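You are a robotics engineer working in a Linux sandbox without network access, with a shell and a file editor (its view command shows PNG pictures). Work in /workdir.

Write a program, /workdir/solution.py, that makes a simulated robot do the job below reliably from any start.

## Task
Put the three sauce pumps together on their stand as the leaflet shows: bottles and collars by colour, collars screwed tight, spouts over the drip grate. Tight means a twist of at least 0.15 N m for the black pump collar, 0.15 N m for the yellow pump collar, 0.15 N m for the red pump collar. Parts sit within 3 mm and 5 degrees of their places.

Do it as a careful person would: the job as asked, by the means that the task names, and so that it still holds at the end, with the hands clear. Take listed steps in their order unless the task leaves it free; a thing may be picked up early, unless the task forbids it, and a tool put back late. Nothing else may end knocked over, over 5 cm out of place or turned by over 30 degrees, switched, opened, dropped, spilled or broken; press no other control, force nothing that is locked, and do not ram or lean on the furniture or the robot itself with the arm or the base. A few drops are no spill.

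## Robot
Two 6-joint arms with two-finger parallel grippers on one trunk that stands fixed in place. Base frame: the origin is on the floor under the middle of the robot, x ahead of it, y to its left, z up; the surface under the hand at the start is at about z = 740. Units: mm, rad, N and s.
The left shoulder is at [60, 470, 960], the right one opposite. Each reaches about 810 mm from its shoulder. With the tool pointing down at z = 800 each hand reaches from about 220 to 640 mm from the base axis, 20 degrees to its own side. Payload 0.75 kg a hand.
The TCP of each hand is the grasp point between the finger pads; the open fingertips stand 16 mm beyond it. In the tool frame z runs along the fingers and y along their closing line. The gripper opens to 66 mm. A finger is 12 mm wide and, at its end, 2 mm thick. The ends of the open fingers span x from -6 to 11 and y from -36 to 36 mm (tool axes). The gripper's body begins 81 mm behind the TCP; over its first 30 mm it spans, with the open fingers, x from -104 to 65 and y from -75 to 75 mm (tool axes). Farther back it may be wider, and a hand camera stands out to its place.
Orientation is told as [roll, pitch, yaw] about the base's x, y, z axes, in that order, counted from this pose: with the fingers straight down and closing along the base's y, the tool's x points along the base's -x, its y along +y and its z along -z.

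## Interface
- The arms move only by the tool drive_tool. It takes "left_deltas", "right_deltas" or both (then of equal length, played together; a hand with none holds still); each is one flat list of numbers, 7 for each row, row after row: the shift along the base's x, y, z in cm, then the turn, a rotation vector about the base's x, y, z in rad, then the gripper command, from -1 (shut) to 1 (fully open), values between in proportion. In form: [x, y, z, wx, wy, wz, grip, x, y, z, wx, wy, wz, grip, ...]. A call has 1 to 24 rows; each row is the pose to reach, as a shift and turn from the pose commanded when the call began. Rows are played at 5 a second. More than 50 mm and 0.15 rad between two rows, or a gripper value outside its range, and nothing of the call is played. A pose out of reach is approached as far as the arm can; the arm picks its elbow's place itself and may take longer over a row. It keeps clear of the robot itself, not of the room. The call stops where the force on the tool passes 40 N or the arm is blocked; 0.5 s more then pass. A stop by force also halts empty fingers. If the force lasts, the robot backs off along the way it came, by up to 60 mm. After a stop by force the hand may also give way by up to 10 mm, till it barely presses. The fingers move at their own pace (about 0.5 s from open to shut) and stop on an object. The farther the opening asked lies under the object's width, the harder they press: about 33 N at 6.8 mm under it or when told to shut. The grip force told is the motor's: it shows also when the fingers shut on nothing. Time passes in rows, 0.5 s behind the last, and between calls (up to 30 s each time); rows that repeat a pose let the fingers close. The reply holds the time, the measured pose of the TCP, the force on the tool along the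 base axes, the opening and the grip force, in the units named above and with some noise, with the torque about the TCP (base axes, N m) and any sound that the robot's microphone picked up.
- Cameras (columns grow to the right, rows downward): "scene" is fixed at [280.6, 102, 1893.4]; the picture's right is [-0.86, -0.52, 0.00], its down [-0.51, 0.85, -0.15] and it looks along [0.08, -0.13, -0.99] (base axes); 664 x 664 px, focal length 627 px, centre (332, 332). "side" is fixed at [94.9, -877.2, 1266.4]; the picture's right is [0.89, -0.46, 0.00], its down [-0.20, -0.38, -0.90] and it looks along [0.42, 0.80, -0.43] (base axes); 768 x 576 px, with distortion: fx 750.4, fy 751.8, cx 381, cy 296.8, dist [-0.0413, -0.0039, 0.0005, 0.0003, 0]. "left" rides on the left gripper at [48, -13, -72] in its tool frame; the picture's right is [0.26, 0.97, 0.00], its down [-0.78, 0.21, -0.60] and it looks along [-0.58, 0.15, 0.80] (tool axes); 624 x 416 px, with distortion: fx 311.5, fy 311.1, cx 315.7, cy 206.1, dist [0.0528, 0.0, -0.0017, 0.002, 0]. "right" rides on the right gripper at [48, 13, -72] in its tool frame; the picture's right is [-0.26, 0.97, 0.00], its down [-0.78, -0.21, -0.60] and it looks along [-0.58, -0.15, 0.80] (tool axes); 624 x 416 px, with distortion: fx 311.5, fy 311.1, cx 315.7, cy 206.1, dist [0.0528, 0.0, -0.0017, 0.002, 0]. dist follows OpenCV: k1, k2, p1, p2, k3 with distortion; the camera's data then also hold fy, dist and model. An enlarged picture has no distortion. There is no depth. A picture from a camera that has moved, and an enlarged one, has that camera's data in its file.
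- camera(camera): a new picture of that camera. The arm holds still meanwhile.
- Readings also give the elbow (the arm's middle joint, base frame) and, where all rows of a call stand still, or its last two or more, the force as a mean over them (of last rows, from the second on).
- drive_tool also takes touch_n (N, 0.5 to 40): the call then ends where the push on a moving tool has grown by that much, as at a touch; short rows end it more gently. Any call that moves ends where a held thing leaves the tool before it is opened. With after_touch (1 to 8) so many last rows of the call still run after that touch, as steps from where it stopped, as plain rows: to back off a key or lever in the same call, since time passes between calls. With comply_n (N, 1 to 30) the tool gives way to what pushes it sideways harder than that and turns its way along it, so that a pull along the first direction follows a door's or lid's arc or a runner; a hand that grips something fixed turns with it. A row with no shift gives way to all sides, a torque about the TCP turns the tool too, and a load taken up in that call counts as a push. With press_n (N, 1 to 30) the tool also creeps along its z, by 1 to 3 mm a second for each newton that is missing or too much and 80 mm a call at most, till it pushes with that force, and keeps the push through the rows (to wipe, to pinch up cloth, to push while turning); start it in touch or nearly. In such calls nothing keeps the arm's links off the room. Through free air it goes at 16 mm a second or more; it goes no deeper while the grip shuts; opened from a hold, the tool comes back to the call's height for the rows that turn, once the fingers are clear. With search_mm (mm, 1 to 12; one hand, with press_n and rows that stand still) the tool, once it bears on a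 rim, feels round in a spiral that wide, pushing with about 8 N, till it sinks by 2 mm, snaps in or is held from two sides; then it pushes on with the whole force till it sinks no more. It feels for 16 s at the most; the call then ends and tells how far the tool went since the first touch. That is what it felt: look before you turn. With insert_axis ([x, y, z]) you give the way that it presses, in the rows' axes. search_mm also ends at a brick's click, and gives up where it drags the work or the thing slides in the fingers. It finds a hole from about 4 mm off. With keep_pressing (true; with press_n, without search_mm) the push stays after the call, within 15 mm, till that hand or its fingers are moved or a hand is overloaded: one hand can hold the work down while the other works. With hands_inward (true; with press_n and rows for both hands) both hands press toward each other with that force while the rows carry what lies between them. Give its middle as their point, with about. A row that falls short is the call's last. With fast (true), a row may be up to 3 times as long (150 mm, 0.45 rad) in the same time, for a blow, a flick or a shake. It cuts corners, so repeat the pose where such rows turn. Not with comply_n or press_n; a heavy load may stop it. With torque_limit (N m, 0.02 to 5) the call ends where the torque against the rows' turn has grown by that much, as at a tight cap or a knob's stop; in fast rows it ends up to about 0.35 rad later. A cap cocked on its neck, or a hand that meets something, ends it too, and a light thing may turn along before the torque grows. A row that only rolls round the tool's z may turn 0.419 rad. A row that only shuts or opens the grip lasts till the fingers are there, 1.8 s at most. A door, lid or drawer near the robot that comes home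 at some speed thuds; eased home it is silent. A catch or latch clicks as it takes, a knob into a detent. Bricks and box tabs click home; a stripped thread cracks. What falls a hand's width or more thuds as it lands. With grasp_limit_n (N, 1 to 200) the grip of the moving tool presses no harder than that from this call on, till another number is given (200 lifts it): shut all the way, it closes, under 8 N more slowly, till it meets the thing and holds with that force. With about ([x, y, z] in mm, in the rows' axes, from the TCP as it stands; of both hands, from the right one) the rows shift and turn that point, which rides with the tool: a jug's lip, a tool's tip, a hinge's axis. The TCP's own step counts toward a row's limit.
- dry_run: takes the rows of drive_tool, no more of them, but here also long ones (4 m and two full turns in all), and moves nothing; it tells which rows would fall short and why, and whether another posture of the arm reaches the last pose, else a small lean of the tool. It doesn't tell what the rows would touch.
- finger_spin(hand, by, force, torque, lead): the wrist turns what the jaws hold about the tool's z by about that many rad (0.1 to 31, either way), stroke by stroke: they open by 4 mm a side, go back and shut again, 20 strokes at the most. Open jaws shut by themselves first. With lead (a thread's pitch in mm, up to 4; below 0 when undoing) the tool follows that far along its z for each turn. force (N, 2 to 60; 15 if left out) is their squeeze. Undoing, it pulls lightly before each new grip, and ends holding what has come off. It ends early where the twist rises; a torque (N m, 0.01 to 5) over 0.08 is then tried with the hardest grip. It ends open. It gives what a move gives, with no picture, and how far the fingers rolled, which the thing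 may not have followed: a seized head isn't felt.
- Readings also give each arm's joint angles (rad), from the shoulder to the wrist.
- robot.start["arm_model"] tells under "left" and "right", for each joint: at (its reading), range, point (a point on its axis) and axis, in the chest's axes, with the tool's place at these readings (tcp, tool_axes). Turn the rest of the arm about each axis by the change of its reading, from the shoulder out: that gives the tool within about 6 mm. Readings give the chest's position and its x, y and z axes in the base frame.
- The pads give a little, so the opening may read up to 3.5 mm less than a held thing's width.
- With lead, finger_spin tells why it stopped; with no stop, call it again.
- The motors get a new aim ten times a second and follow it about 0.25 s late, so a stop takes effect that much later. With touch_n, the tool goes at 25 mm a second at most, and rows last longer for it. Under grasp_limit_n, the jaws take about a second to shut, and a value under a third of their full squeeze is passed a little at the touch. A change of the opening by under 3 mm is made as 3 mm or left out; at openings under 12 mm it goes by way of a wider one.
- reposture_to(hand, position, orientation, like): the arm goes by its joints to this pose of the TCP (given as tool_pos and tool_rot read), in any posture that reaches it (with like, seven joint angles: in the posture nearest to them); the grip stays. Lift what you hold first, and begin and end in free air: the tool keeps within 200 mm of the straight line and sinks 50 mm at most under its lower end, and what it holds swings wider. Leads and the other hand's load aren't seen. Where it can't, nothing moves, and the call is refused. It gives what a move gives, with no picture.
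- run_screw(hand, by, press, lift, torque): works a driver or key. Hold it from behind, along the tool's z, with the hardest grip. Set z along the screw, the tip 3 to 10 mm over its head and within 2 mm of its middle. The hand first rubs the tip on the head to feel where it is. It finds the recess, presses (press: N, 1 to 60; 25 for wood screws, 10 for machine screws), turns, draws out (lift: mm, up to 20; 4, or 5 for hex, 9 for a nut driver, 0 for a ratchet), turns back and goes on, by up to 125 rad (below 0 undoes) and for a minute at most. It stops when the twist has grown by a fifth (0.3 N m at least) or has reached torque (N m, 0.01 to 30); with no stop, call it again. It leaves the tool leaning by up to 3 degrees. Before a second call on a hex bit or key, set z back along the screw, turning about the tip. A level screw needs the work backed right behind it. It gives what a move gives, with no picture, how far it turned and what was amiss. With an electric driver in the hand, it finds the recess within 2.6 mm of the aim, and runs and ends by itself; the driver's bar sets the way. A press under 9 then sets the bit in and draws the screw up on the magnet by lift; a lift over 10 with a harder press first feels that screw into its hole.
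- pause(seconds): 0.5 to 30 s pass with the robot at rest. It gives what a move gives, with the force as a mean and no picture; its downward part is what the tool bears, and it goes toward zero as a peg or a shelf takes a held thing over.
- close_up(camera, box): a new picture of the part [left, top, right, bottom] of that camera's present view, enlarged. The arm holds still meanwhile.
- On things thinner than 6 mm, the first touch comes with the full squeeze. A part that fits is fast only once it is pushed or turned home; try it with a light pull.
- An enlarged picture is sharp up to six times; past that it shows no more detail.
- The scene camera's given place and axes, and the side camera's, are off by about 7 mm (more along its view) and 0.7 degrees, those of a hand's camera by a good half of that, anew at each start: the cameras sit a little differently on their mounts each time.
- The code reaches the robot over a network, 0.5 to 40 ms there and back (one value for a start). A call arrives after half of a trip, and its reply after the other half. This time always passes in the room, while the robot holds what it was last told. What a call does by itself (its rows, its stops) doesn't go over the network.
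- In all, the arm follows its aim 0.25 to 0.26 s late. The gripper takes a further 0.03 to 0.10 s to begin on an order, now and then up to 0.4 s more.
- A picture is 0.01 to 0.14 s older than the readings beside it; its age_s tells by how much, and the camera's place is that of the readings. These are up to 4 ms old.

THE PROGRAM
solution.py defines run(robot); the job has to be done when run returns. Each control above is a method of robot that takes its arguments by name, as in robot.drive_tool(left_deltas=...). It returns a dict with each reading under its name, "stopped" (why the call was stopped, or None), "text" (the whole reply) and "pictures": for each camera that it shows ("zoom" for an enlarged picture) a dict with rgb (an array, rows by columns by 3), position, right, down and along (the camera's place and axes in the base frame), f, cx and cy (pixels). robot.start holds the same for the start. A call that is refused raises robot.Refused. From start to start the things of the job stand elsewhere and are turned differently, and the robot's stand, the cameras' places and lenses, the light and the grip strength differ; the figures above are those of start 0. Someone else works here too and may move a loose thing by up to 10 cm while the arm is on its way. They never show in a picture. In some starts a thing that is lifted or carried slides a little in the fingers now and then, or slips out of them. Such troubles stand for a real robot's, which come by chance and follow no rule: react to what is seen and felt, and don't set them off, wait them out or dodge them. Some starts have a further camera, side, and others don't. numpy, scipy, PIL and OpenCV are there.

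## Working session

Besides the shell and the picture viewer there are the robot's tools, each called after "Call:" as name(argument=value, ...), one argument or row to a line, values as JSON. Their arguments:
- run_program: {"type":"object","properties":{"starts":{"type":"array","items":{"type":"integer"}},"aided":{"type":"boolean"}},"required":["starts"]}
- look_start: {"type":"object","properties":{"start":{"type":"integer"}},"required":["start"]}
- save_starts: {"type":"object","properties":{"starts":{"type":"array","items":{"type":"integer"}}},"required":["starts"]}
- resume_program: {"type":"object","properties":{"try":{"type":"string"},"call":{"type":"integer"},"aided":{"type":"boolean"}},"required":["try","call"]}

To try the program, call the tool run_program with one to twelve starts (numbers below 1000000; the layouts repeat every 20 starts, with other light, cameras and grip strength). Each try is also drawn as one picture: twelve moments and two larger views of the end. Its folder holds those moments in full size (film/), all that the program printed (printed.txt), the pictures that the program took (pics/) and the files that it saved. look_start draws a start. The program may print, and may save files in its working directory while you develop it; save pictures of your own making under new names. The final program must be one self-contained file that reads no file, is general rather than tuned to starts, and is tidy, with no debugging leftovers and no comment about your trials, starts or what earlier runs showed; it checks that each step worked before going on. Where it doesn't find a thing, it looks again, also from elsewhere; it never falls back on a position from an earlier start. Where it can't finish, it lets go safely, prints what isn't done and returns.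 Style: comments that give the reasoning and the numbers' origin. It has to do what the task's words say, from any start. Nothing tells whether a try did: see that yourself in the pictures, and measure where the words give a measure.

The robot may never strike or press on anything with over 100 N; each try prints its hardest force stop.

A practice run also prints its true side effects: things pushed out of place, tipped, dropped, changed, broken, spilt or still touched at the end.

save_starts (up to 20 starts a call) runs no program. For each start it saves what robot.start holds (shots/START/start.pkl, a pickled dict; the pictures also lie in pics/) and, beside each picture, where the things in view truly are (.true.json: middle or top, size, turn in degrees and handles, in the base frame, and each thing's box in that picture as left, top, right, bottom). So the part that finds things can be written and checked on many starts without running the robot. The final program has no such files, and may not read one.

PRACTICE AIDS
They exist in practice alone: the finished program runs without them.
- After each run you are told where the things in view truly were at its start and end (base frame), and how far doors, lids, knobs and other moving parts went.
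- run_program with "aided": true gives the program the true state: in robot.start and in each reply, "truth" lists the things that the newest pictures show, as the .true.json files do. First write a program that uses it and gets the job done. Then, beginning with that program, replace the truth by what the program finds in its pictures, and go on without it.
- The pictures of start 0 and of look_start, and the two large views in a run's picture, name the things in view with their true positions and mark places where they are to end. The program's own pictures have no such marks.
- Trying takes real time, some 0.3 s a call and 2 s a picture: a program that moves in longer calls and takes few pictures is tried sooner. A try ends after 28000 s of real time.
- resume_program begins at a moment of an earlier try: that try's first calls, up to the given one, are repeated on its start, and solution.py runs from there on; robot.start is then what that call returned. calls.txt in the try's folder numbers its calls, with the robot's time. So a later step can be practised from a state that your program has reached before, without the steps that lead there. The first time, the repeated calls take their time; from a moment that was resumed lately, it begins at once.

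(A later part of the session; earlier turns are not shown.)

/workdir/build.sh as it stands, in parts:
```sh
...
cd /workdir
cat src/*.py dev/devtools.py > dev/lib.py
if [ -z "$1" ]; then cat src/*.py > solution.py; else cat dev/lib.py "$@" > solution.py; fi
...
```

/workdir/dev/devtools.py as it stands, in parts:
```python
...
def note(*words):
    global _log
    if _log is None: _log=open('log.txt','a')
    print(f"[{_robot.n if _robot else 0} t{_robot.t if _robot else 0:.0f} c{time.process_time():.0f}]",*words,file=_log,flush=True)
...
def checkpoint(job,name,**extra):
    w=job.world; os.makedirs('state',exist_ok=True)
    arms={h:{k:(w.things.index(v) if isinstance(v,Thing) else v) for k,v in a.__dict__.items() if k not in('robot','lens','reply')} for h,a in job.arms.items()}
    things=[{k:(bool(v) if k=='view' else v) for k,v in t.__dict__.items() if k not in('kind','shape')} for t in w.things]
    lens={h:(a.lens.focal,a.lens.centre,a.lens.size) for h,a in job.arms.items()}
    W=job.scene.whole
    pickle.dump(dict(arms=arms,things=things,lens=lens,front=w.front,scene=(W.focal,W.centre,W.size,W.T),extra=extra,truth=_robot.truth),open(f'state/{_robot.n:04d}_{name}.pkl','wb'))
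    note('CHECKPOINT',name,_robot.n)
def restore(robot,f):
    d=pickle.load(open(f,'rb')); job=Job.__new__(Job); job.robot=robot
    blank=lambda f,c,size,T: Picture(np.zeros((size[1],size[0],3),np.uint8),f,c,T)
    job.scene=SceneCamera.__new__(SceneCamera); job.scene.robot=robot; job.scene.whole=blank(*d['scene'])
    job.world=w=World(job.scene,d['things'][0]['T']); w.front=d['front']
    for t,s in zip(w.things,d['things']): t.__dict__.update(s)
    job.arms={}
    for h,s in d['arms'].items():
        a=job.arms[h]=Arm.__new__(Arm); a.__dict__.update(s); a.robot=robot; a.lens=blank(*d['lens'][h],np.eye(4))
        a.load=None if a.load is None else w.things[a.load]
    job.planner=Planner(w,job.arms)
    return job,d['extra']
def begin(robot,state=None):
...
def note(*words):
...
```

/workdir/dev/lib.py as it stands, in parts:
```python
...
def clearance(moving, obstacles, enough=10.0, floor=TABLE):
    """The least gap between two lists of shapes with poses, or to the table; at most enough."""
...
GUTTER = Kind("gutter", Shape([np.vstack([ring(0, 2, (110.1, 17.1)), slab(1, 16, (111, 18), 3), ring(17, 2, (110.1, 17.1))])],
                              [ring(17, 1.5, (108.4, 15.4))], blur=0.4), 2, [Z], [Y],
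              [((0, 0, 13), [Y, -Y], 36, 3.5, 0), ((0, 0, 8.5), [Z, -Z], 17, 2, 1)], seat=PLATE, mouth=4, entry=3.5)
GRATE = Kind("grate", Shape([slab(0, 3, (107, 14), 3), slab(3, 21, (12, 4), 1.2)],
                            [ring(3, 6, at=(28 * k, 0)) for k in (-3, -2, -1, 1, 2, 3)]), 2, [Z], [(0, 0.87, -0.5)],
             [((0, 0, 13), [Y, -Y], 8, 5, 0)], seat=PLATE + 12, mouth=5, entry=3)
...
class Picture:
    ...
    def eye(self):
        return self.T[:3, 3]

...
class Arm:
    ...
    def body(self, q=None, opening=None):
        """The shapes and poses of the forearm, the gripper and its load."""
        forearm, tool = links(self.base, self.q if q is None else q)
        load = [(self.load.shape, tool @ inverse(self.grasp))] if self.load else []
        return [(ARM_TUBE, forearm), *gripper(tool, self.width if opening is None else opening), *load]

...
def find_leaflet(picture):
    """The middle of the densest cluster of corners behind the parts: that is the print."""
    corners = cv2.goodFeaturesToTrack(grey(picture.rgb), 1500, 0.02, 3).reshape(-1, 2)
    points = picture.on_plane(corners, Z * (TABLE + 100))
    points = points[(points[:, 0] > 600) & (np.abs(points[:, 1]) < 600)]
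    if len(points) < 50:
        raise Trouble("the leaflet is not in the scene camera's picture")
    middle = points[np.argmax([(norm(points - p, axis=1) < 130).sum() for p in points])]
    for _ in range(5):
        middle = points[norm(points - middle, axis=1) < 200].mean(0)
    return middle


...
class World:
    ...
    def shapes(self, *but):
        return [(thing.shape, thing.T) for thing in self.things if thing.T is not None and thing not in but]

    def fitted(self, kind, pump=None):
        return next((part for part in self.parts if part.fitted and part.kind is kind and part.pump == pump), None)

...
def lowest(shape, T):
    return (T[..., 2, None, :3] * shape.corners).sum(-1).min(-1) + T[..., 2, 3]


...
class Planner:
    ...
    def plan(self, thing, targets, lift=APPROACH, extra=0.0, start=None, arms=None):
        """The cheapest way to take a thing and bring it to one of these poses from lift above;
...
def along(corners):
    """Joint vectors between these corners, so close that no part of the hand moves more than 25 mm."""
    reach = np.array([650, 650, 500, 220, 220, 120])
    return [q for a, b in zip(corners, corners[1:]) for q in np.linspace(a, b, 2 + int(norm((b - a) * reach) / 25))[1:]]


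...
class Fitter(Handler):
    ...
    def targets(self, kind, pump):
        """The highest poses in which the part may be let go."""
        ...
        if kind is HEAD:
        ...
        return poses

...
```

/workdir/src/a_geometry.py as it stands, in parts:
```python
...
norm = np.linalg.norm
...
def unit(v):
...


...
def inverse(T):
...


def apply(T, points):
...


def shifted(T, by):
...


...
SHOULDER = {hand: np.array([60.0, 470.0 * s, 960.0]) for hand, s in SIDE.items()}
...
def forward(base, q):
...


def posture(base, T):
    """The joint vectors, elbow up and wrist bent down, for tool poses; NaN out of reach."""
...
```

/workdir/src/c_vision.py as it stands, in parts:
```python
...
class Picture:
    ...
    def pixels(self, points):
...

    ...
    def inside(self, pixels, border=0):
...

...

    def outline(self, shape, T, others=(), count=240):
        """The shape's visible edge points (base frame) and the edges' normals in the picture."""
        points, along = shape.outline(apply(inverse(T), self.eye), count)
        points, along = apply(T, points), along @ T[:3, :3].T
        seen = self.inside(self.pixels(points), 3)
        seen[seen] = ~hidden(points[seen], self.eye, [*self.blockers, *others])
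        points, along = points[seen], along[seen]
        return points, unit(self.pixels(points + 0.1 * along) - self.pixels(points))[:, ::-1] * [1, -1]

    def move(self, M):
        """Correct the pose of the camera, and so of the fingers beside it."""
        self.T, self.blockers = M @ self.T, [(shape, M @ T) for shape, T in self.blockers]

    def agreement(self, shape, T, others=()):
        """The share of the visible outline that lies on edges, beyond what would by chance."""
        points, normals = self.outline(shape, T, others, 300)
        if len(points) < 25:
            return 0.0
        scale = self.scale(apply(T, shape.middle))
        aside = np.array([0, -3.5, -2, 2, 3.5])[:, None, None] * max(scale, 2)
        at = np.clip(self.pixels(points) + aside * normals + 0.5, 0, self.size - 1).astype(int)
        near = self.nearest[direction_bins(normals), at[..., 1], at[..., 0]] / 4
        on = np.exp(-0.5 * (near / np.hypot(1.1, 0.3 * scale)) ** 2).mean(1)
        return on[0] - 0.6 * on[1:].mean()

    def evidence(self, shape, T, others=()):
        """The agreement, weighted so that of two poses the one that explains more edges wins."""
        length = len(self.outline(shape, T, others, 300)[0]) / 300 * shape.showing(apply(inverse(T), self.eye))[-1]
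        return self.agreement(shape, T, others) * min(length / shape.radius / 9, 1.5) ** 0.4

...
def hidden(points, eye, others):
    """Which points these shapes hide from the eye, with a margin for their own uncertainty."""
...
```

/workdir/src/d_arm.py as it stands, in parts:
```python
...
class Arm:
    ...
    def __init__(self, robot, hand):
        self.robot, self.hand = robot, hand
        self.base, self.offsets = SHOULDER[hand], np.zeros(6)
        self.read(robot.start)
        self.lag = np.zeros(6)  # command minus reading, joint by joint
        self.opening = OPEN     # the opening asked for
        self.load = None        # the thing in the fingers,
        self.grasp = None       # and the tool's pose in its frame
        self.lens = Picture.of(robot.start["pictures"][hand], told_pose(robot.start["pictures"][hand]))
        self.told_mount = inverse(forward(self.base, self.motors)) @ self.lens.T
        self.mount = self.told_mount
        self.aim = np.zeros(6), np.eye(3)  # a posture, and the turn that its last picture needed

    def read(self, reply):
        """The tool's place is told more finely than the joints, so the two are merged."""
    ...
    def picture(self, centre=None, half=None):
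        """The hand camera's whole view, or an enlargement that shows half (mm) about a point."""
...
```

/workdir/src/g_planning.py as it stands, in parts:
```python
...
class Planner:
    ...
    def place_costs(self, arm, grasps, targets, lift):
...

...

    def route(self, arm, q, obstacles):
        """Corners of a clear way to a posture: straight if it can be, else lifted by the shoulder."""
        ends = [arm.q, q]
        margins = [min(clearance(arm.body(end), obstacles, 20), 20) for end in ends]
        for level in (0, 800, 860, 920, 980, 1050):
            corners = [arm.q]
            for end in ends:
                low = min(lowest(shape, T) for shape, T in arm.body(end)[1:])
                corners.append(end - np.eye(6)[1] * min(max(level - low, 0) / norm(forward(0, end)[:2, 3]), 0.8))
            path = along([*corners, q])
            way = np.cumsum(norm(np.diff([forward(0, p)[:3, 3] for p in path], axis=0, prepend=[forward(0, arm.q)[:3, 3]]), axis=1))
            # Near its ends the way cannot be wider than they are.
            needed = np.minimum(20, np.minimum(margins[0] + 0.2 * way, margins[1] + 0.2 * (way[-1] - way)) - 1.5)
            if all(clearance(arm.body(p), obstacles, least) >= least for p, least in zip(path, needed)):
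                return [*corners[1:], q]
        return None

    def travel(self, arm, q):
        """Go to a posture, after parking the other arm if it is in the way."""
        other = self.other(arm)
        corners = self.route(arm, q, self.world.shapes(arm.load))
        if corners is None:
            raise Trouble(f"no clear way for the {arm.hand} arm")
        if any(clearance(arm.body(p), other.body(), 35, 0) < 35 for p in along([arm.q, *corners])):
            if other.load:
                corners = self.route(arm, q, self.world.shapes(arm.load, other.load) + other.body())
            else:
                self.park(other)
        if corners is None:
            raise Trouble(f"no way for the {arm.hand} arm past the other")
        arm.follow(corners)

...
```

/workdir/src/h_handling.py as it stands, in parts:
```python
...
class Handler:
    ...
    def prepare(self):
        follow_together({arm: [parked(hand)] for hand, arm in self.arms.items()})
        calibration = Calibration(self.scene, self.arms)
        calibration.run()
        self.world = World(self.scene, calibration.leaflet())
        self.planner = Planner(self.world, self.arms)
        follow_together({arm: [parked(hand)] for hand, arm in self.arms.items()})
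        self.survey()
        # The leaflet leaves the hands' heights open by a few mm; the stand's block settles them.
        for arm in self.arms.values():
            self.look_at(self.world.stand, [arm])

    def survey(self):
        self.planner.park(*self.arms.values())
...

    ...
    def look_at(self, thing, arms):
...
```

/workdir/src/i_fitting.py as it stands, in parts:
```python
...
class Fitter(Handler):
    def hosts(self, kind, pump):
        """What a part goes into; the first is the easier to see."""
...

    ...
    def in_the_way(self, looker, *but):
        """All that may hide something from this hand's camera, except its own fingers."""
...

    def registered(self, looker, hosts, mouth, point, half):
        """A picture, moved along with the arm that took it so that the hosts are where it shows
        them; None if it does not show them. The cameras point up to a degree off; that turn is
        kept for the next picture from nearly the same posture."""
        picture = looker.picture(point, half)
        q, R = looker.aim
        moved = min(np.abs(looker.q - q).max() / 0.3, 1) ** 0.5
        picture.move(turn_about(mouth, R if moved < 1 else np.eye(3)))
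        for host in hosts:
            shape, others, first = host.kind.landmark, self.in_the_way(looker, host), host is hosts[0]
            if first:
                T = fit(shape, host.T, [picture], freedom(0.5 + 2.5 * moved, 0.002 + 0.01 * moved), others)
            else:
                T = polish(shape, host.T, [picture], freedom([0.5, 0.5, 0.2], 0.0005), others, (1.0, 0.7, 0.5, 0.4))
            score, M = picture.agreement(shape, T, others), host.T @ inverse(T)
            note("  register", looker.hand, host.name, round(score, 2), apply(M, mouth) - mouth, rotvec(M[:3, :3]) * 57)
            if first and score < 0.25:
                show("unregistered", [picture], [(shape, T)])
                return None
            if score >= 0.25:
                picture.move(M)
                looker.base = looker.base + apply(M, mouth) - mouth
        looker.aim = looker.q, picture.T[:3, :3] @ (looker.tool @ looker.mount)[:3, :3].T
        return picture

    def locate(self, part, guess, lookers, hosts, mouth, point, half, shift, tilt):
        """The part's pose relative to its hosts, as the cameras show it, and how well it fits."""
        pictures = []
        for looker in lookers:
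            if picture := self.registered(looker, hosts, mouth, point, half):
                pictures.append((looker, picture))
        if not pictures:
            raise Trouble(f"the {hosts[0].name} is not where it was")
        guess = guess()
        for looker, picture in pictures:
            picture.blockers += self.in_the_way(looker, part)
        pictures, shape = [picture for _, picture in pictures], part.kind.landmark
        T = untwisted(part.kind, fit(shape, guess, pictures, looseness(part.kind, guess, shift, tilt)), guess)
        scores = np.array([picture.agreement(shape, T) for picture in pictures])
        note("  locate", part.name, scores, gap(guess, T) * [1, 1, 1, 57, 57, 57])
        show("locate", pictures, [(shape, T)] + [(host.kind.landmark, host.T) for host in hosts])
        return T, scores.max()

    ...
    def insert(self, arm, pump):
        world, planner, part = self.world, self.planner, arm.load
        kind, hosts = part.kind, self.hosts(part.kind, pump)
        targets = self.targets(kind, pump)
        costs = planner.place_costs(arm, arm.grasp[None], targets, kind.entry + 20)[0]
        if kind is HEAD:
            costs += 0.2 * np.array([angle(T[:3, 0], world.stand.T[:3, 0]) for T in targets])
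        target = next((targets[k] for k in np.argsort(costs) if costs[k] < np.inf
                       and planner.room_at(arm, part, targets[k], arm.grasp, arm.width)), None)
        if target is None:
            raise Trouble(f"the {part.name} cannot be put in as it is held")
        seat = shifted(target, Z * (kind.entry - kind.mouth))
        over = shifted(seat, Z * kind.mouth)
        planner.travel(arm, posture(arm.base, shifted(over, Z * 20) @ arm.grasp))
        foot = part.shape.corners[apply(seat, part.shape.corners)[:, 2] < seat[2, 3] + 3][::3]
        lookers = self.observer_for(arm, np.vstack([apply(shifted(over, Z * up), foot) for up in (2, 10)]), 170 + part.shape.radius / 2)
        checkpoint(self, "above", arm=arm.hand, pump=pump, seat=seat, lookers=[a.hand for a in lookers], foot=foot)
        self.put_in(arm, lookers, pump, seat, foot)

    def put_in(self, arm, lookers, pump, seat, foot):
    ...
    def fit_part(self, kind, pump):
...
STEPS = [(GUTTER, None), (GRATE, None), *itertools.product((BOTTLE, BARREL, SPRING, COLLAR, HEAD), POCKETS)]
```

Call:
run_program(
  starts=[5,0],
  aided=true,
)

```text
start 5: the program ran to its end; ended at 128 s after 83 calls; force stops 0; side effects: pumps gutter is still touched; picture: runs/021_start5/film.png
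truly, at the start (base frame, mm): sauce stand middle [497.0, -22.0, 757.0], turned -91.0 degrees; black sauce bottle middle [651.0, 333.0, 795.0], turned -136.0 degrees; pump barrel middle [605.0, -419.0, 758.0], turned 22.0 degrees; pump spring middle [336.0, -131.0, 751.0], turned 105.0 degrees; pump head middle [494.0, -397.0, 775.0], turned -168.0 degrees; yellow sauce bottle middle [609.0, 223.0, 799.0], turned 4.0 degrees; pump barrel middle [644.0, -335.0, 749.0], turned -2.0 degrees; pump spring middle [502.0, -185.0, 759.0], turned 91.0 degrees; pump head middle [397.0, -405.0, 757.0], turned -82.0 degrees; red sauce bottle middle [558.0, 398.0, 799.0], turned -89.0 degrees; pump barrel middle [641.0, -255.0, 753.0], turned 103.0 degrees; pump spring middle [444.0, -262.0, 759.0], turned -35.0 degrees; pump head middle [362.0, -183.0, 753.0], turned -116.0 degrees; drip gutter middle [404.0, 311.0, 756.0], turned -89.0 degrees; drip grate middle [337.0, 311.0, 758.0], turned -89.0 degrees; black pump collar middle [478.0, 248.0, 760.0], turned -176.0 degrees
truly, at the end (base frame, mm): sauce stand middle [375.0, 20.0, 757.0], turned -94.0 degrees; black sauce bottle middle [651.0, 333.0, 795.0], turned -136.0 degrees; pump barrel middle [605.0, -419.0, 758.0], turned 22.0 degrees; pump spring middle [336.0, -131.0, 751.0], turned 105.0 degrees; pump head middle [494.0, -397.0, 775.0], turned -168.0 degrees; yellow sauce bottle middle [609.0, 223.0, 799.0], turned 4.0 degrees; pump barrel middle [644.0, -335.0, 749.0], turned -2.0 degrees; pump spring middle [502.0, -185.0, 759.0], turned 91.0 degrees; pump head middle [397.0, -405.0, 757.0], turned -82.0 degrees; red sauce bottle middle [558.0, 398.0, 799.0], turned -89.0 degrees; pump barrel middle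 [641.0, -255.0, 753.0], turned 103.0 degrees; pump spring middle [444.0, -262.0, 759.0], turned -35.0 degrees; pump head middle [362.0, -183.0, 753.0], turned -116.0 degrees; drip gutter middle [404.0, 310.0, 800.0], turned -89.0 degrees; drip grate middle [337.0, 311.0, 758.0], turned -89.0 degrees; black pump collar middle [478.0, 248.0, 760.0], turned -176.0 degrees

start 0: the program ran to its end; ended at 218 s after 157 calls; force stops 0; side effects: pumps grate is still touched; picture: runs/021_start0/film.png
truly, at the start (base frame, mm): sauce stand middle [502.0, 7.0, 757.0], turned -91.0 degrees; black sauce bottle middle [572.0, 291.0, 799.0], turned -92.0 degrees; pump barrel middle [642.0, -202.0, 754.0], turned -56.0 degrees; pump spring middle [430.0, -352.0, 759.0], turned -127.0 degrees; pump head middle [379.0, -163.0, 752.0], turned -61.0 degrees; yellow sauce bottle middle [664.0, 252.0, 795.0], turned -102.0 degrees; pump barrel middle [623.0, -329.0, 757.0], turned -71.0 degrees; pump spring middle [280.0, -244.0, 746.0], turned -83.0 degrees; pump head middle [312.0, -326.0, 752.0], turned 69.0 degrees; red sauce bottle middle [599.0, 379.0, 799.0], turned 132.0 degrees; pump barrel middle [612.0, -424.0, 758.0], turned 17.0 degrees; pump spring middle [324.0, -268.0, 759.0], turned -80.0 degrees; pump head middle [448.0, -262.0, 755.0], turned 173.0 degrees; drip gutter middle [429.0, 344.0, 756.0], turned 91.0 degrees; drip grate middle [351.0, 300.0, 758.0], turned -92.0 degrees; black pump collar middle [491.0, 181.0, 760.0], turned -15.0 degrees
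truly, at the end (base frame, mm): sauce stand middle [353.0, -25.0, 757.0], turned -91.0 degrees; black sauce bottle middle [572.0, 291.0, 799.0], turned -92.0 degrees; pump barrel middle [642.0, -202.0, 754.0], turned -56.0 degrees; pump spring middle [430.0, -352.0, 759.0], turned -127.0 degrees; pump head middle [489.0, -532.0, 747.0], turned 32.0 degrees; yellow sauce bottle middle [664.0, 252.0, 795.0], turned -102.0 degrees; pump barrel middle [623.0, -329.0, 757.0], turned -71.0 degrees; pump spring middle [280.0, -244.0, 746.0], turned -83.0 degrees; pump head middle [312.0, -326.0, 752.0], turned 69.0 degrees; red sauce bottle middle [599.0, 379.0, 799.0], turned 132.0 degrees; pump barrel middle [612.0, -424.0, 758.0], turned 17.0 degrees; pump spring middle [324.0, -268.0, 759.0], turned -80.0 degrees; pump head middle [448.0, -262.0, 755.0], turned 173.0 degrees; drip gutter middle [310.0, -25.0, 754.0], turned 89.0 degrees; drip grate middle [311.0, -26.0, 768.0], turned -91.0 degrees; black pump collar middle [491.0, 181.0, 760.0], turned -15.0 degrees
```

```bash
cd /workdir; cut -c1-220 runs/021_start5/log.txt | sed -n '2,90p'; echo; cut -c1-220 runs/021_start0/log.txt | sed -n '2,200p' | grep -v "base\|both"
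```

```text
[40 t74 c35] examine stand 1 [0.78] [-1.1   0.04 -0.45 -0.06 -0.03 -0.05]
[40 t74 c35]   base [ 1.08 -0.09  0.63]
[43 t80 c36] examine stand 1 [0.79] [-0.5   1.15  3.43  0.11  0.01 -0.02]
[43 t80 c36]   base [ 0.51 -1.11 -3.48]
[43 t80 c36] CHECKPOINT surveyed 43
[43 t80 c36] stand to [385.64  25.09 740.13] [-120.   50.    0.    0.    0.    0.] 568.4135680823213 []
[45 t82 c37] examine stand 1 [0.82] [-0.16  0.09 -0.01  0.   -0.   -0.  ]
[45 t82 c37]   base [ 0.67 -1.21 -3.46]
[45 t82 c37] take stand right cost 0.26 tool [530.9  -68.03 776.08] [ 0.34 -0.01 -0.94] grasp [42.5  26.28 35.96] 49
[47 t86 c37] examine stand 1 [0.75] [ 0.14  0.4   0.18  0.02 -0.05 -0.05]
[47 t86 c37]   both [ 0.01  0.28  0.    0.06 -0.11 -0.  ]
[47 t86 c37]   base [ 0.64 -1.51 -3.21]
[52 t91 c37]   miss [-0.06  0.64  0.44  0.    0.   -0.  ]
[53 t92 c37]   width 28.8 of 29
[55 t96 c37]   drawn [-2.08  2.73 -0.55  0.02  0.01  0.02]
[73 t107 c41] survey stand:0.77 rack:0.84 board:0.49 gutter:0.51 grate:0.8 black bottle:0.31 yellow bottle:0.57 red bottle:0.54 black collar:0.81 yellow collar:0.85 red collar:0.84 barrel:0.62 barrel:0.59 barrel:0.52 hea
[73 t107 c41] stand at [383.82  17.38 740.02] -1.631193239801813 574.1756697080516
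[73 t107 c41] CHECKPOINT stand 73
[73 t107 c41] plans [('left', 0.06)]
[75 t115 c42] examine gutter 1 [0.54 0.46 0.45 0.29] [-2.24 -1.76 -0.76  0.32 -0.14  0.17]
[75 t115 c42]   base [3.41 2.01 0.68]
[75 t115 c42] take gutter left cost 0.05 tool [414.22 306.67 773.46] [ 0. -0. -1.] grasp [ 2.   0.  25.5] 56
[78 t121 c42] examine gutter 1 [0.41 0.35] [-1.52  0.3  -0.07  0.02  0.    0.22]
[78 t121 c42]   both [-1.76  0.33  0.17  0.01  0.   -0.02]
[78 t121 c42]   base [5.17 1.67 0.62]
[81 t125 c42]   miss [ 0.38 -0.14 -0.97 -0.    0.   -0.  ]
[82 t126 c42]   width 35.2 of 36
[83 t128 c42] TROUBLE no clear way for the left arm

[44 t72 c27] examine stand 1 [0.75] [-1.21 -1.52 -0.2  -0.05 -0.    0.11]
[47 t79 c28] examine stand 1 [0.8] [-0.    0.04  0.12  0.02  0.   -0.04]
[47 t79 c28] CHECKPOINT surveyed 47
[47 t79 c28] stand to [366.53 -26.68 740.06] [-140.  -40.    0.    0.    0.    0.] 555.394061962159 ['head']
[49 t82 c29] examine head 0 [0.34 0.37 0.3  0.37 0.12 0.09] [  1.17  -1.85   0.38  -0.96 -14.69   3.29]
[49 t82 c36] take head right cost 1.19 tool [ 413.63 -152.12  772.19] [ 0.02 -0.29 -0.96] grasp [-12.31   2.17  36.  ] 32.0
[51 t93 c36] examine head 0 [0.41] [ 0.47 -1.24 -4.3  -0.32  2.53 -0.59]
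[57 t99 c36]   miss [ 1.64  1.88  3.79  0.   -0.    0.  ]
[58 t100 c36]   width 10.5 of 12.0
[67 t112 c37] examine stand 1 [0.75] [ 0.    0.07  0.4  -0.01 -0.    0.  ]
[67 t112 c37] take stand left cost 0.4 tool [529.59  55.54 774.66] [ 0.34 -0.01 -0.94] grasp [-42.5   22.52  34.59] 49
[70 t121 c37] examine stand 1 [0.62] [-0.09 -0.9  -0.35  0.15 -0.01  0.05]
[72 t124 c37]   miss [-0.04  0.01 -1.34  0.    0.    0.  ]
[73 t125 c37]   width 28.9 of 29
[75 t129 c37]   drawn [ 2.84 -0.94  0.09 -0.   -0.   -0.02]
[94 t143 c42] survey stand:0.8 rack:0.72 board:0.58 gutter:0.5 grate:0.8 black bottle:0.62 yellow bottle:0.49 red bottle:0.52 black collar:0.75 yellow collar:0.82 red collar:0.81 barrel:0.65 barrel:0.6 barrel:0.6 head:0.
[94 t143 c42] stand at [358.24 -18.91 740.02] -1.5741689146301088 555.3018365470667
[94 t143 c42] CHECKPOINT stand 94
[94 t143 c42] plans [('left', 0.06)]
[96 t152 c43] examine gutter 1 [0.52 0.45 0.46 0.43] [-3.6  -2.72  0.35  0.02 -0.09  0.16]
[96 t152 c43] take gutter left cost 0.05 tool [433.87 350.53 773.78] [ 0. -0. -1.] grasp [ 2.   0.  25.5] 56
[98 t158 c43] examine gutter 1 [0.51 0.45] [ 1.53 -0.24  0.39  0.    0.03 -0.18]
[104 t163 c43]   miss [-1.41 -0.09 -0.37 -0.    0.    0.  ]
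[105 t165 c43]   width 35.0 of 36
[107 t170 c44] observer 3.6317611212868655
[109 t180 c45] CHECKPOINT above 109
[110 t180 c45]   register left stand 0.82 [-4.36 -2.09  1.05] [-0.33  0.24 -0.08]
[111 t180 c45]   register right stand 0.0 [ 0. -0.  0.] [0. 0. 0.]
[111 t180 c45]   locate gutter [0.58] [ 1.7  -0.72 -0.01 -0.31  1.02  0.05]
[111 t180 c45] sight gutter to seat [  5.32   4.71 -27.54  -0.21  -0.16   0.21] TRUE [([4.8, -47.9, 42.0], 180.0, 1)]
[115 t183 c45]   register left stand 0.88 [-0.09  0.09 -0.05] [-0.04  0.04  0.01]
[116 t183 c45]   register right stand 0.0 [ 0. -0.  0.] [0. 0. 0.]
[116 t183 c45]   locate gutter [0.55] [ 0.17 -0.16 -0.25 -0.04  0.1  -0.04]
[116 t183 c45] sight gutter to seat [ -0.25  -2.58 -10.71  -0.35   0.16   0.29] TRUE [([-2.2, -43.0, 26.0], 180.0, 1)]
[119 t185 c45]   hook [-0.06  0.05 -6.85 -0.04 -0.16 -0.16]
[120 t186 c45]     lower [ 0.16  0.09 -1.86 -0.14 -0.22 -0.28] lead [ 3.1  -1.45 -0.01] 0
[121 t186 c45]     lower [-0.28  1.05  0.36  0.15 -0.04 -0.06] lead [ 2.83 -0.5  -2.82] 0
[122 t188 c45]   slid [-1.45  0.86  0.39 -2.05 -0.19  0.02]
[123 t189 c45]   hover [-1.9   1.51  4.87 -0.6   0.21  0.02]
[124 t189 c45]   register left stand 0.87 [-0.21  0.39 -0.05] [-0.03  0.01 -0.  ]
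[125 t189 c45]   register right stand 0.0 [ 0. -0.  0.] [0. 0. 0.]
[125 t189 c45]   locate gutter [0.58] [-0.34 -0.43  0.55 -0.43  0.17 -0.09]
[125 t189 c46] sight gutter to seat [-0.38  1.09  0.28 -0.34  0.1   0.04] TRUE [([0.8, -43.0, 14.0], 180.0, 0)]
[125 t189 c46]   depth 3.583330870390114 wanted 4.0
[125 t189 c46] CHECKPOINT in 125
[128 t191 c46]   register left stand 0.87 [ 0.41 -0.33  0.11] [ 0.    0.01 -0.01]
[129 t191 c46]   register right stand 0.9 [ 1.56 -1.55  1.04] [-0.02  0.18  0.05]
[129 t191 c46]   locate gutter [0.6  0.62] [ 0.27 -0.87  0.25  0.21 -0.4   0.02]
[129 t191 c46] check gutter 0.6169639069087907 [ 0.27 -0.87  0.25  0.21 -0.4   0.02] TRUE [([0.8, -43.0, 14.0], 180.0, 0)]
[129 t191 c46] CHECKPOINT gutter_None 129
[129 t191 c46] plans [('left', 0.05)]
[131 t194 c46] examine grate 1 [0.67 0.61 0.61] [-0.16  1.24  0.4  -0.09  0.01 -0.06]
[131 t194 c46] take grate left cost 0.05 tool [353.07 303.29 772.39] [ 0.  0. -1.] grasp [-2.  0. 24.] 28
[133 t198 c46] examine grate 1 [0.56 0.5 ] [-0.91 -0.97  0.93 -0.04  0.03  0.16]
[137 t202 c47]   miss [-0.73 -0.03  0.09 -0.   -0.   -0.  ]
[138 t203 c47]   width 8.8 of 8
[140 t207 c47] observer 2.8528244286246105
[141 t208 c47] CHECKPOINT above 141
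[142 t208 c47]   register left stand 0.88 [-1.09  0.61  0.43] [ 0.01 -0.05 -0.02]
[142 t208 c47]   register left gutter 0.0 [-0.09  0.   -0.  ] [0. 0. 0.]
[143 t208 c47]   register right stand 0.91 [-0.26  0.07 -0.18] [ 0.   -0.01 -0.  ]
[143 t208 c47]   register right gutter 0.6 [-0.29  0.14 -0.02] [ 0. -0. -0.]
[143 t208 c47]   locate grate [0.64 0.48] [ 1.64 -0.94  0.29 -0.09 -2.26 -0.12]
[143 t208 c47] sight grate to seat [  1.87   5.37 -29.1    0.37   3.19   0.44] TRUE [([4.8, -44.9, 57.0], 0.0, 1)]
[146 t210 c48]   register left stand 0.85 [-0.1   0.1   0.42] [-0.    0.02  0.02]
[146 t210 c48]   register left gutter 0.73 [-0.31  0.   -0.01] [-0. -0.  0.]
[147 t210 c48]   register right stand 0.8 [ 0.18 -0.    0.15] [-0.    0.01  0.  ]
[147 t210 c48]   register right gutter 0.58 [-0.12  0.02 -0.01] [ 0.  0. -0.]
[147 t210 c48]   locate grate [0.67 0.47] [-0.02 -0.07 -0.01 -0.05 -0.17  0.04]
[147 t210 c48] sight grate to seat [  1.24  -0.87 -13.19   0.06   0.43  -0.16] TRUE [([-1.2, -43.0, 41.0], 1.0, 2)]
[152 t214 c48]   hook [ 0.37 -0.42 -2.83 -0.18 -0.04 -0.07]
[153 t215 c48]     lower [-0.26  1.   -0.5   0.36  0.17 -0.19] lead [ 1.72  1.84 -2.72] 0
[154 t216 c48]   slid [-1.14  2.27 -0.34 -1.48 -0.05 -0.01]
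[155 t218 c48]   hover [-1.15  2.72  5.6  -0.64  0.11 -0.08]
[156 t218 c48]   register left stand 0.84 [0.23 0.02 0.22] [0.02 0.02 0.01]
[156 t218 c48]   register left gutter 0.42 [ 0.02 -0.    0.  ] [-0. -0.  0.]
[157 t218 c48]   register right stand 0.0 [0.07 0.   0.05] [ 0.  0. -0.]
[157 t218 c48]   locate grate [0.] [ 0.13  0.99 -0.34 -0.03 -0.02 -0.1 ]
[157 t218 c48] TROUBLE the grate is not in the fingers as it was
```

```bash
cd /workdir; cat > dev/r1.py <<'E'
from v1 import *
job,_=restore(None,'runs/021_start5/state/0073_stand.pkl'); w=job.world; pl=job.planner; arm=job.arms['left']
part=w.parts[0]; targets=job.targets(GUTTER,None); plan=pl.plan(part,targets,24)
arm.width=35.; arm.load=part; arm.grasp=plan.grasp
arm.motors=posture(arm.base,shifted(part.T@plan.grasp,Z*45))-arm.offsets
q=posture(arm.base,shifted(plan.target,Z*23.5)@plan.grasp); print(arm.q,q)
obs=w.shapes(part); ends=[arm.q,q]
print([clearance(arm.body(e),obs,20) for e in ends])
for level in (0,800,860,920,980,1050):
    corners=[arm.q]
    for end in ends:
        low = min(lowest(shape, T) for shape, T in arm.body(end)[1:])
        corners.append(end - np.eye(6)[1] * min(max(level - low, 0) / norm(forward(0, end)[:2, 3]), 0.8))
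    print(level,np.array([clearance(arm.body(p),obs,20) for p in along([*corners,q])]).round(0))
E
python3 dev/r1.py
```

```text
[-0.43  0.37  1.92 -0.01  0.84  1.14] [-1.02  0.82  1.19  0.    1.13  0.61]
[20, np.float64(12.462658453509064)]
0 [20. 20. 20. 20. 18. 18. 17. 16. 15. 15. 14. 13. 12. 11. 10.  9.  8.  6.  5.  4.  3.  2.  0.  2.  8. 12. 12.]
800 [20. 20. 20. 20. 20. 20. 20. 20. 20. 20. 20. 20. 20. 20. 20. 20. 20. 20. 20. 20. 20. 20. 20. 20. 20. 14. 12.]
860 [20. 20. 20. 20. 20. 20. 20. 20. 20. 20. 20. 20. 20. 20. 20. 20. 20. 20. 20. 20. 20. 20. 20. 20. 20. 20. 20. 20. 20. 20. 20. 20. 20. 14. 12.]
920 [20. 20. 20. 20. 20. 20. 20. 20. 20. 20. 20. 20. 20. 20. 20. 20. 20. 20. 20. 20. 20. 20. 20. 20. 20. 20. 20. 20. 20. 20. 20. 20. 20. 20. 20. 20. 20. 20. 20. 20. 14. 12.]
980 [20. 20. 20. 20. 20. 20. 20. 20. 20. 20. 20. 20. 20. 20. 20. 20. 20. 20. 20. 20. 20. 20. 20. 20. 20. 20. 20. 20. 20. 20. 20. 20. 20. 20. 20. 20. 20. 20. 20. 20. 20. 20.
 20. 20. 20. 20. 20. 20. 14. 12.]
1050 [20. 20. 20. 20. 20. 20. 20. 20. 20. 20. 20. 20. 20. 20. 20. 20. 20. 20. 20. 20. 20. 20. 20. 20. 20. 20. 20. 20. 20. 20. 20. 20. 20. 20. 20. 20. 20. 20. 20. 20. 20. 20.
 20. 20. 20. 20. 20. 20. 20. 20. 20. 20. 20. 20. 20. 20. 20. 14. 12.]
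```

```bash
cd /workdir; python3 - <<'E'
s=open('src/g_planning.py').read()
a=s.index('    def route('); b=s.index('    def travel(')
s=s[:a]+'''    def route(self, arm, q, obstacles):
        """Corners of a clear way to a posture: straight if it can be, else lifted by the shoulder.
        It keeps 20 mm from everything, or failing that, as much as it can."""
        ends, tight = [arm.q, q], []
        margins = [clearance(arm.body(end), obstacles, 20) for end in ends]
        for level in (0, 800, 860, 920, 980, 1050):
            corners = [arm.q]
            for end in ends:
                low = min(lowest(shape, T) for shape, T in arm.body(end)[1:])
                corners.append(end - np.eye(6)[1] * min(max(level - low, 0) / norm(forward(0, end)[:2, 3]), 0.8))
            path = along([*corners, q])
            way = np.cumsum(norm(np.diff([forward(0, p)[:3, 3] for p in path], axis=0, prepend=[forward(0, arm.q)[:3, 3]]), axis=1))
            # Near its ends the way cannot be wider than they are.
            needed = np.minimum(20, np.minimum(margins[0] + 0.2 * way, margins[1] + 0.2 * (way[-1] - way)) - 2)
            gaps = np.array([clearance(arm.body(p), obstacles, least) for p, least in zip(path, needed)])
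            if np.all(gaps >= needed):
                return [*corners[1:], q]
            if gaps.min() > min(*margins, 8) - 4:
                tight.append(((needed - gaps).sum() + level / 200, [*corners[1:], q]))
        return min(tight, key=lambda option: option[0])[1] if tight else None

'''+s[b:]
open('src/g_planning.py','w').write(s)

s=open('src/c_vision.py').read()
a=s.index('    def outline(self, shape, T, others'); b=s.index('    def move(')
s=s[:a]+'''    def visible(self, shape, T, others, count):
        """Those of so many edge points (base frame) that show, and the edges' normals in the picture."""
        points, along = shape.outline(apply(inverse(T), self.eye), count)
        points, along = apply(T, points), along @ T[:3, :3].T
        seen = self.inside(self.pixels(points), 3)
        seen[seen] = ~hidden(points[seen], self.eye, [*self.blockers, *others])
        points, along = points[seen], along[seen]
        return points, unit(self.pixels(points + 0.1 * along) - self.pixels(points))[:, ::-1] * [1, -1]

    def outline(self, shape, T, others=(), count=240):
        """The same, with more points where little of the shape shows."""
        points, normals = self.visible(shape, T, others, count)
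        if 0 < len(points) < 0.35 * count:
            return self.visible(shape, T, others, int(count * min(0.45 * count / len(points), 5)))
        return points, normals

'''+s[b:]
s=s.replace("length = len(self.outline(shape, T, others, 300)[0]) / 300","length = len(self.visible(shape, T, others, 300)[0]) / 300")
s=s.replace("        if len(points) < 25:\n            return 0.0","        if len(points) < 50:\n            return 0.0")
open('src/c_vision.py','w').write(s)

s=open('src/i_fitting.py').read()
s=s.replace('''            picture.blockers += self.in_the_way(looker, part)
''','''            # The gutter's shape is solid, and would hide the grate that lies in it.
            picture.blockers += self.in_the_way(looker, part, *hosts[1:] * (part.kind is GRATE))
''')
s=s.replace('''        looker.aim = looker.q, picture.T''','''        looker.base_at_stand = looker.base
        looker.aim = looker.q, picture.T''')
s=s.replace('''        targets = self.targets(kind, pump)
        costs = planner.place_costs(arm''','''        for each in self.arms.values():
            each.base = each.base_at_stand
        targets = self.targets(kind, pump)
        costs = planner.place_costs(arm''')
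open('src/i_fitting.py','w').write(s)
s=open('src/h_handling.py').read()
s=s.replace('''            self.look_at(self.world.stand, [arm])
''','''            self.look_at(self.world.stand, [arm])
            arm.base_at_stand = arm.base
''')
open('src/h_handling.py','w').write(s)
s=open('src/d_arm.py').read()
s=s.replace("        self.base, self.offsets = SHOULDER[hand], np.zeros(6)\n","        self.base = self.base_at_stand = SHOULDER[hand]\n        self.offsets = np.zeros(6)\n")
open('src/d_arm.py','w').write(s)
s=open('dev/devtools.py').read()
s=s.replace("a.robot=robot; a.lens=blank","a.robot=robot; a.base_at_stand=s.get('base_at_stand',a.base); a.lens=blank")
open('dev/devtools.py','w').write(s)
E
cat > dev/j2.py <<'E'
import glob
def run(robot):
    run_,call,upto=open('/workdir/dev/resume.txt').read().split()
    f=sorted(glob.glob(f'/workdir/runs/{run_}/state/{int(call):04d}_*.pkl'))[0]
    job,e=begin(robot,f); A=job.arms; name=f.split('_')[-1][:-4]
    try:
        if name=='above': job.put_in(A[e['arm']],[A[h] for h in e['lookers']],e['pump'],e['seat'],e['foot'])
        for kind,pump in STEPS[:int(upto)]:
            if job.world.fitted(kind,pump): continue
            try: job.fit_part(kind,pump)
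            except Trouble as t:
                note('TROUBLE',t)
                if any(a.load for a in job.arms.values()): raise
                job.survey(); job.fit_part(kind,pump)
            checkpoint(job,f'{kind.name}-{pump}')
    except Trouble as t:
        note('TROUBLE',t); checkpoint(job,'trouble')
E
echo "021_start5 73 11" > dev/resume.txt; ./build.sh dev/j2.py; tail -3 runs/021_start5/calls.txt; grep -n "^ *73\|^73" runs/021_start5/calls.txt
```

```text
81 124.7 s drive_tool
82 126.1 s drive_tool
83 127.6 s drive_tool
73:73 107.3 s close_up
```

Call:
resume_program(
  try="runs/021_start5",
  call=73,
  aided=true,
)

```text
start 5: the program ran to its end; ended at 248 s after 108 calls; force stops 0; side effects: pumps gutter is still touched; picture: runs/022_start5/film.png
truly, at the start (base frame, mm): sauce stand middle [497.0, -22.0, 757.0], turned -91.0 degrees; black sauce bottle middle [651.0, 333.0, 795.0], turned -136.0 degrees; pump barrel middle [605.0, -419.0, 758.0], turned 22.0 degrees; pump spring middle [336.0, -131.0, 751.0], turned 105.0 degrees; pump head middle [494.0, -397.0, 775.0], turned -168.0 degrees; yellow sauce bottle middle [609.0, 223.0, 799.0], turned 4.0 degrees; pump barrel middle [644.0, -335.0, 749.0], turned -2.0 degrees; pump spring middle [502.0, -185.0, 759.0], turned 91.0 degrees; pump head middle [397.0, -405.0, 757.0], turned -82.0 degrees; red sauce bottle middle [558.0, 398.0, 799.0], turned -89.0 degrees; pump barrel middle [641.0, -255.0, 753.0], turned 103.0 degrees; pump spring middle [444.0, -262.0, 759.0], turned -35.0 degrees; pump head middle [362.0, -183.0, 753.0], turned -116.0 degrees; drip gutter middle [404.0, 311.0, 756.0], turned -89.0 degrees; drip grate middle [337.0, 311.0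, 758.0], turned -89.0 degrees; black pump collar middle [478.0, 248.0, 760.0], turned -176.0 degrees
truly, at the end (base frame, mm): sauce stand middle [376.0, 20.0, 757.0], turned -93.0 degrees; black sauce bottle middle [651.0, 333.0, 795.0], turned -136.0 degrees; pump barrel middle [605.0, -419.0, 758.0], turned 22.0 degrees; pump spring middle [336.0, -131.0, 751.0], turned 105.0 degrees; pump head middle [494.0, -397.0, 775.0], turned -168.0 degrees; yellow sauce bottle middle [609.0, 223.0, 799.0], turned 4.0 degrees; pump barrel middle [644.0, -335.0, 749.0], turned -2.0 degrees; pump spring middle [502.0, -185.0, 759.0], turned 91.0 degrees; pump head middle [397.0, -405.0, 757.0], turned -82.0 degrees; red sauce bottle middle [558.0, 398.0, 799.0], turned -89.0 degrees; pump barrel middle [641.0, -255.0, 753.0], turned 103.0 degrees; pump spring middle [444.0, -262.0, 759.0], turned -35.0 degrees; pump head middle [362.0, -183.0, 753.0], turned -116.0 degrees; drip gutter middle [332.0, 17.0, 766.0], turned -93.0 degrees; drip grate middle [337.0, 311.0, 758.0], turned -89.0 degrees; black pump collar middle [478.0, 248.0, 760.0], turned -176.0 degrees
```

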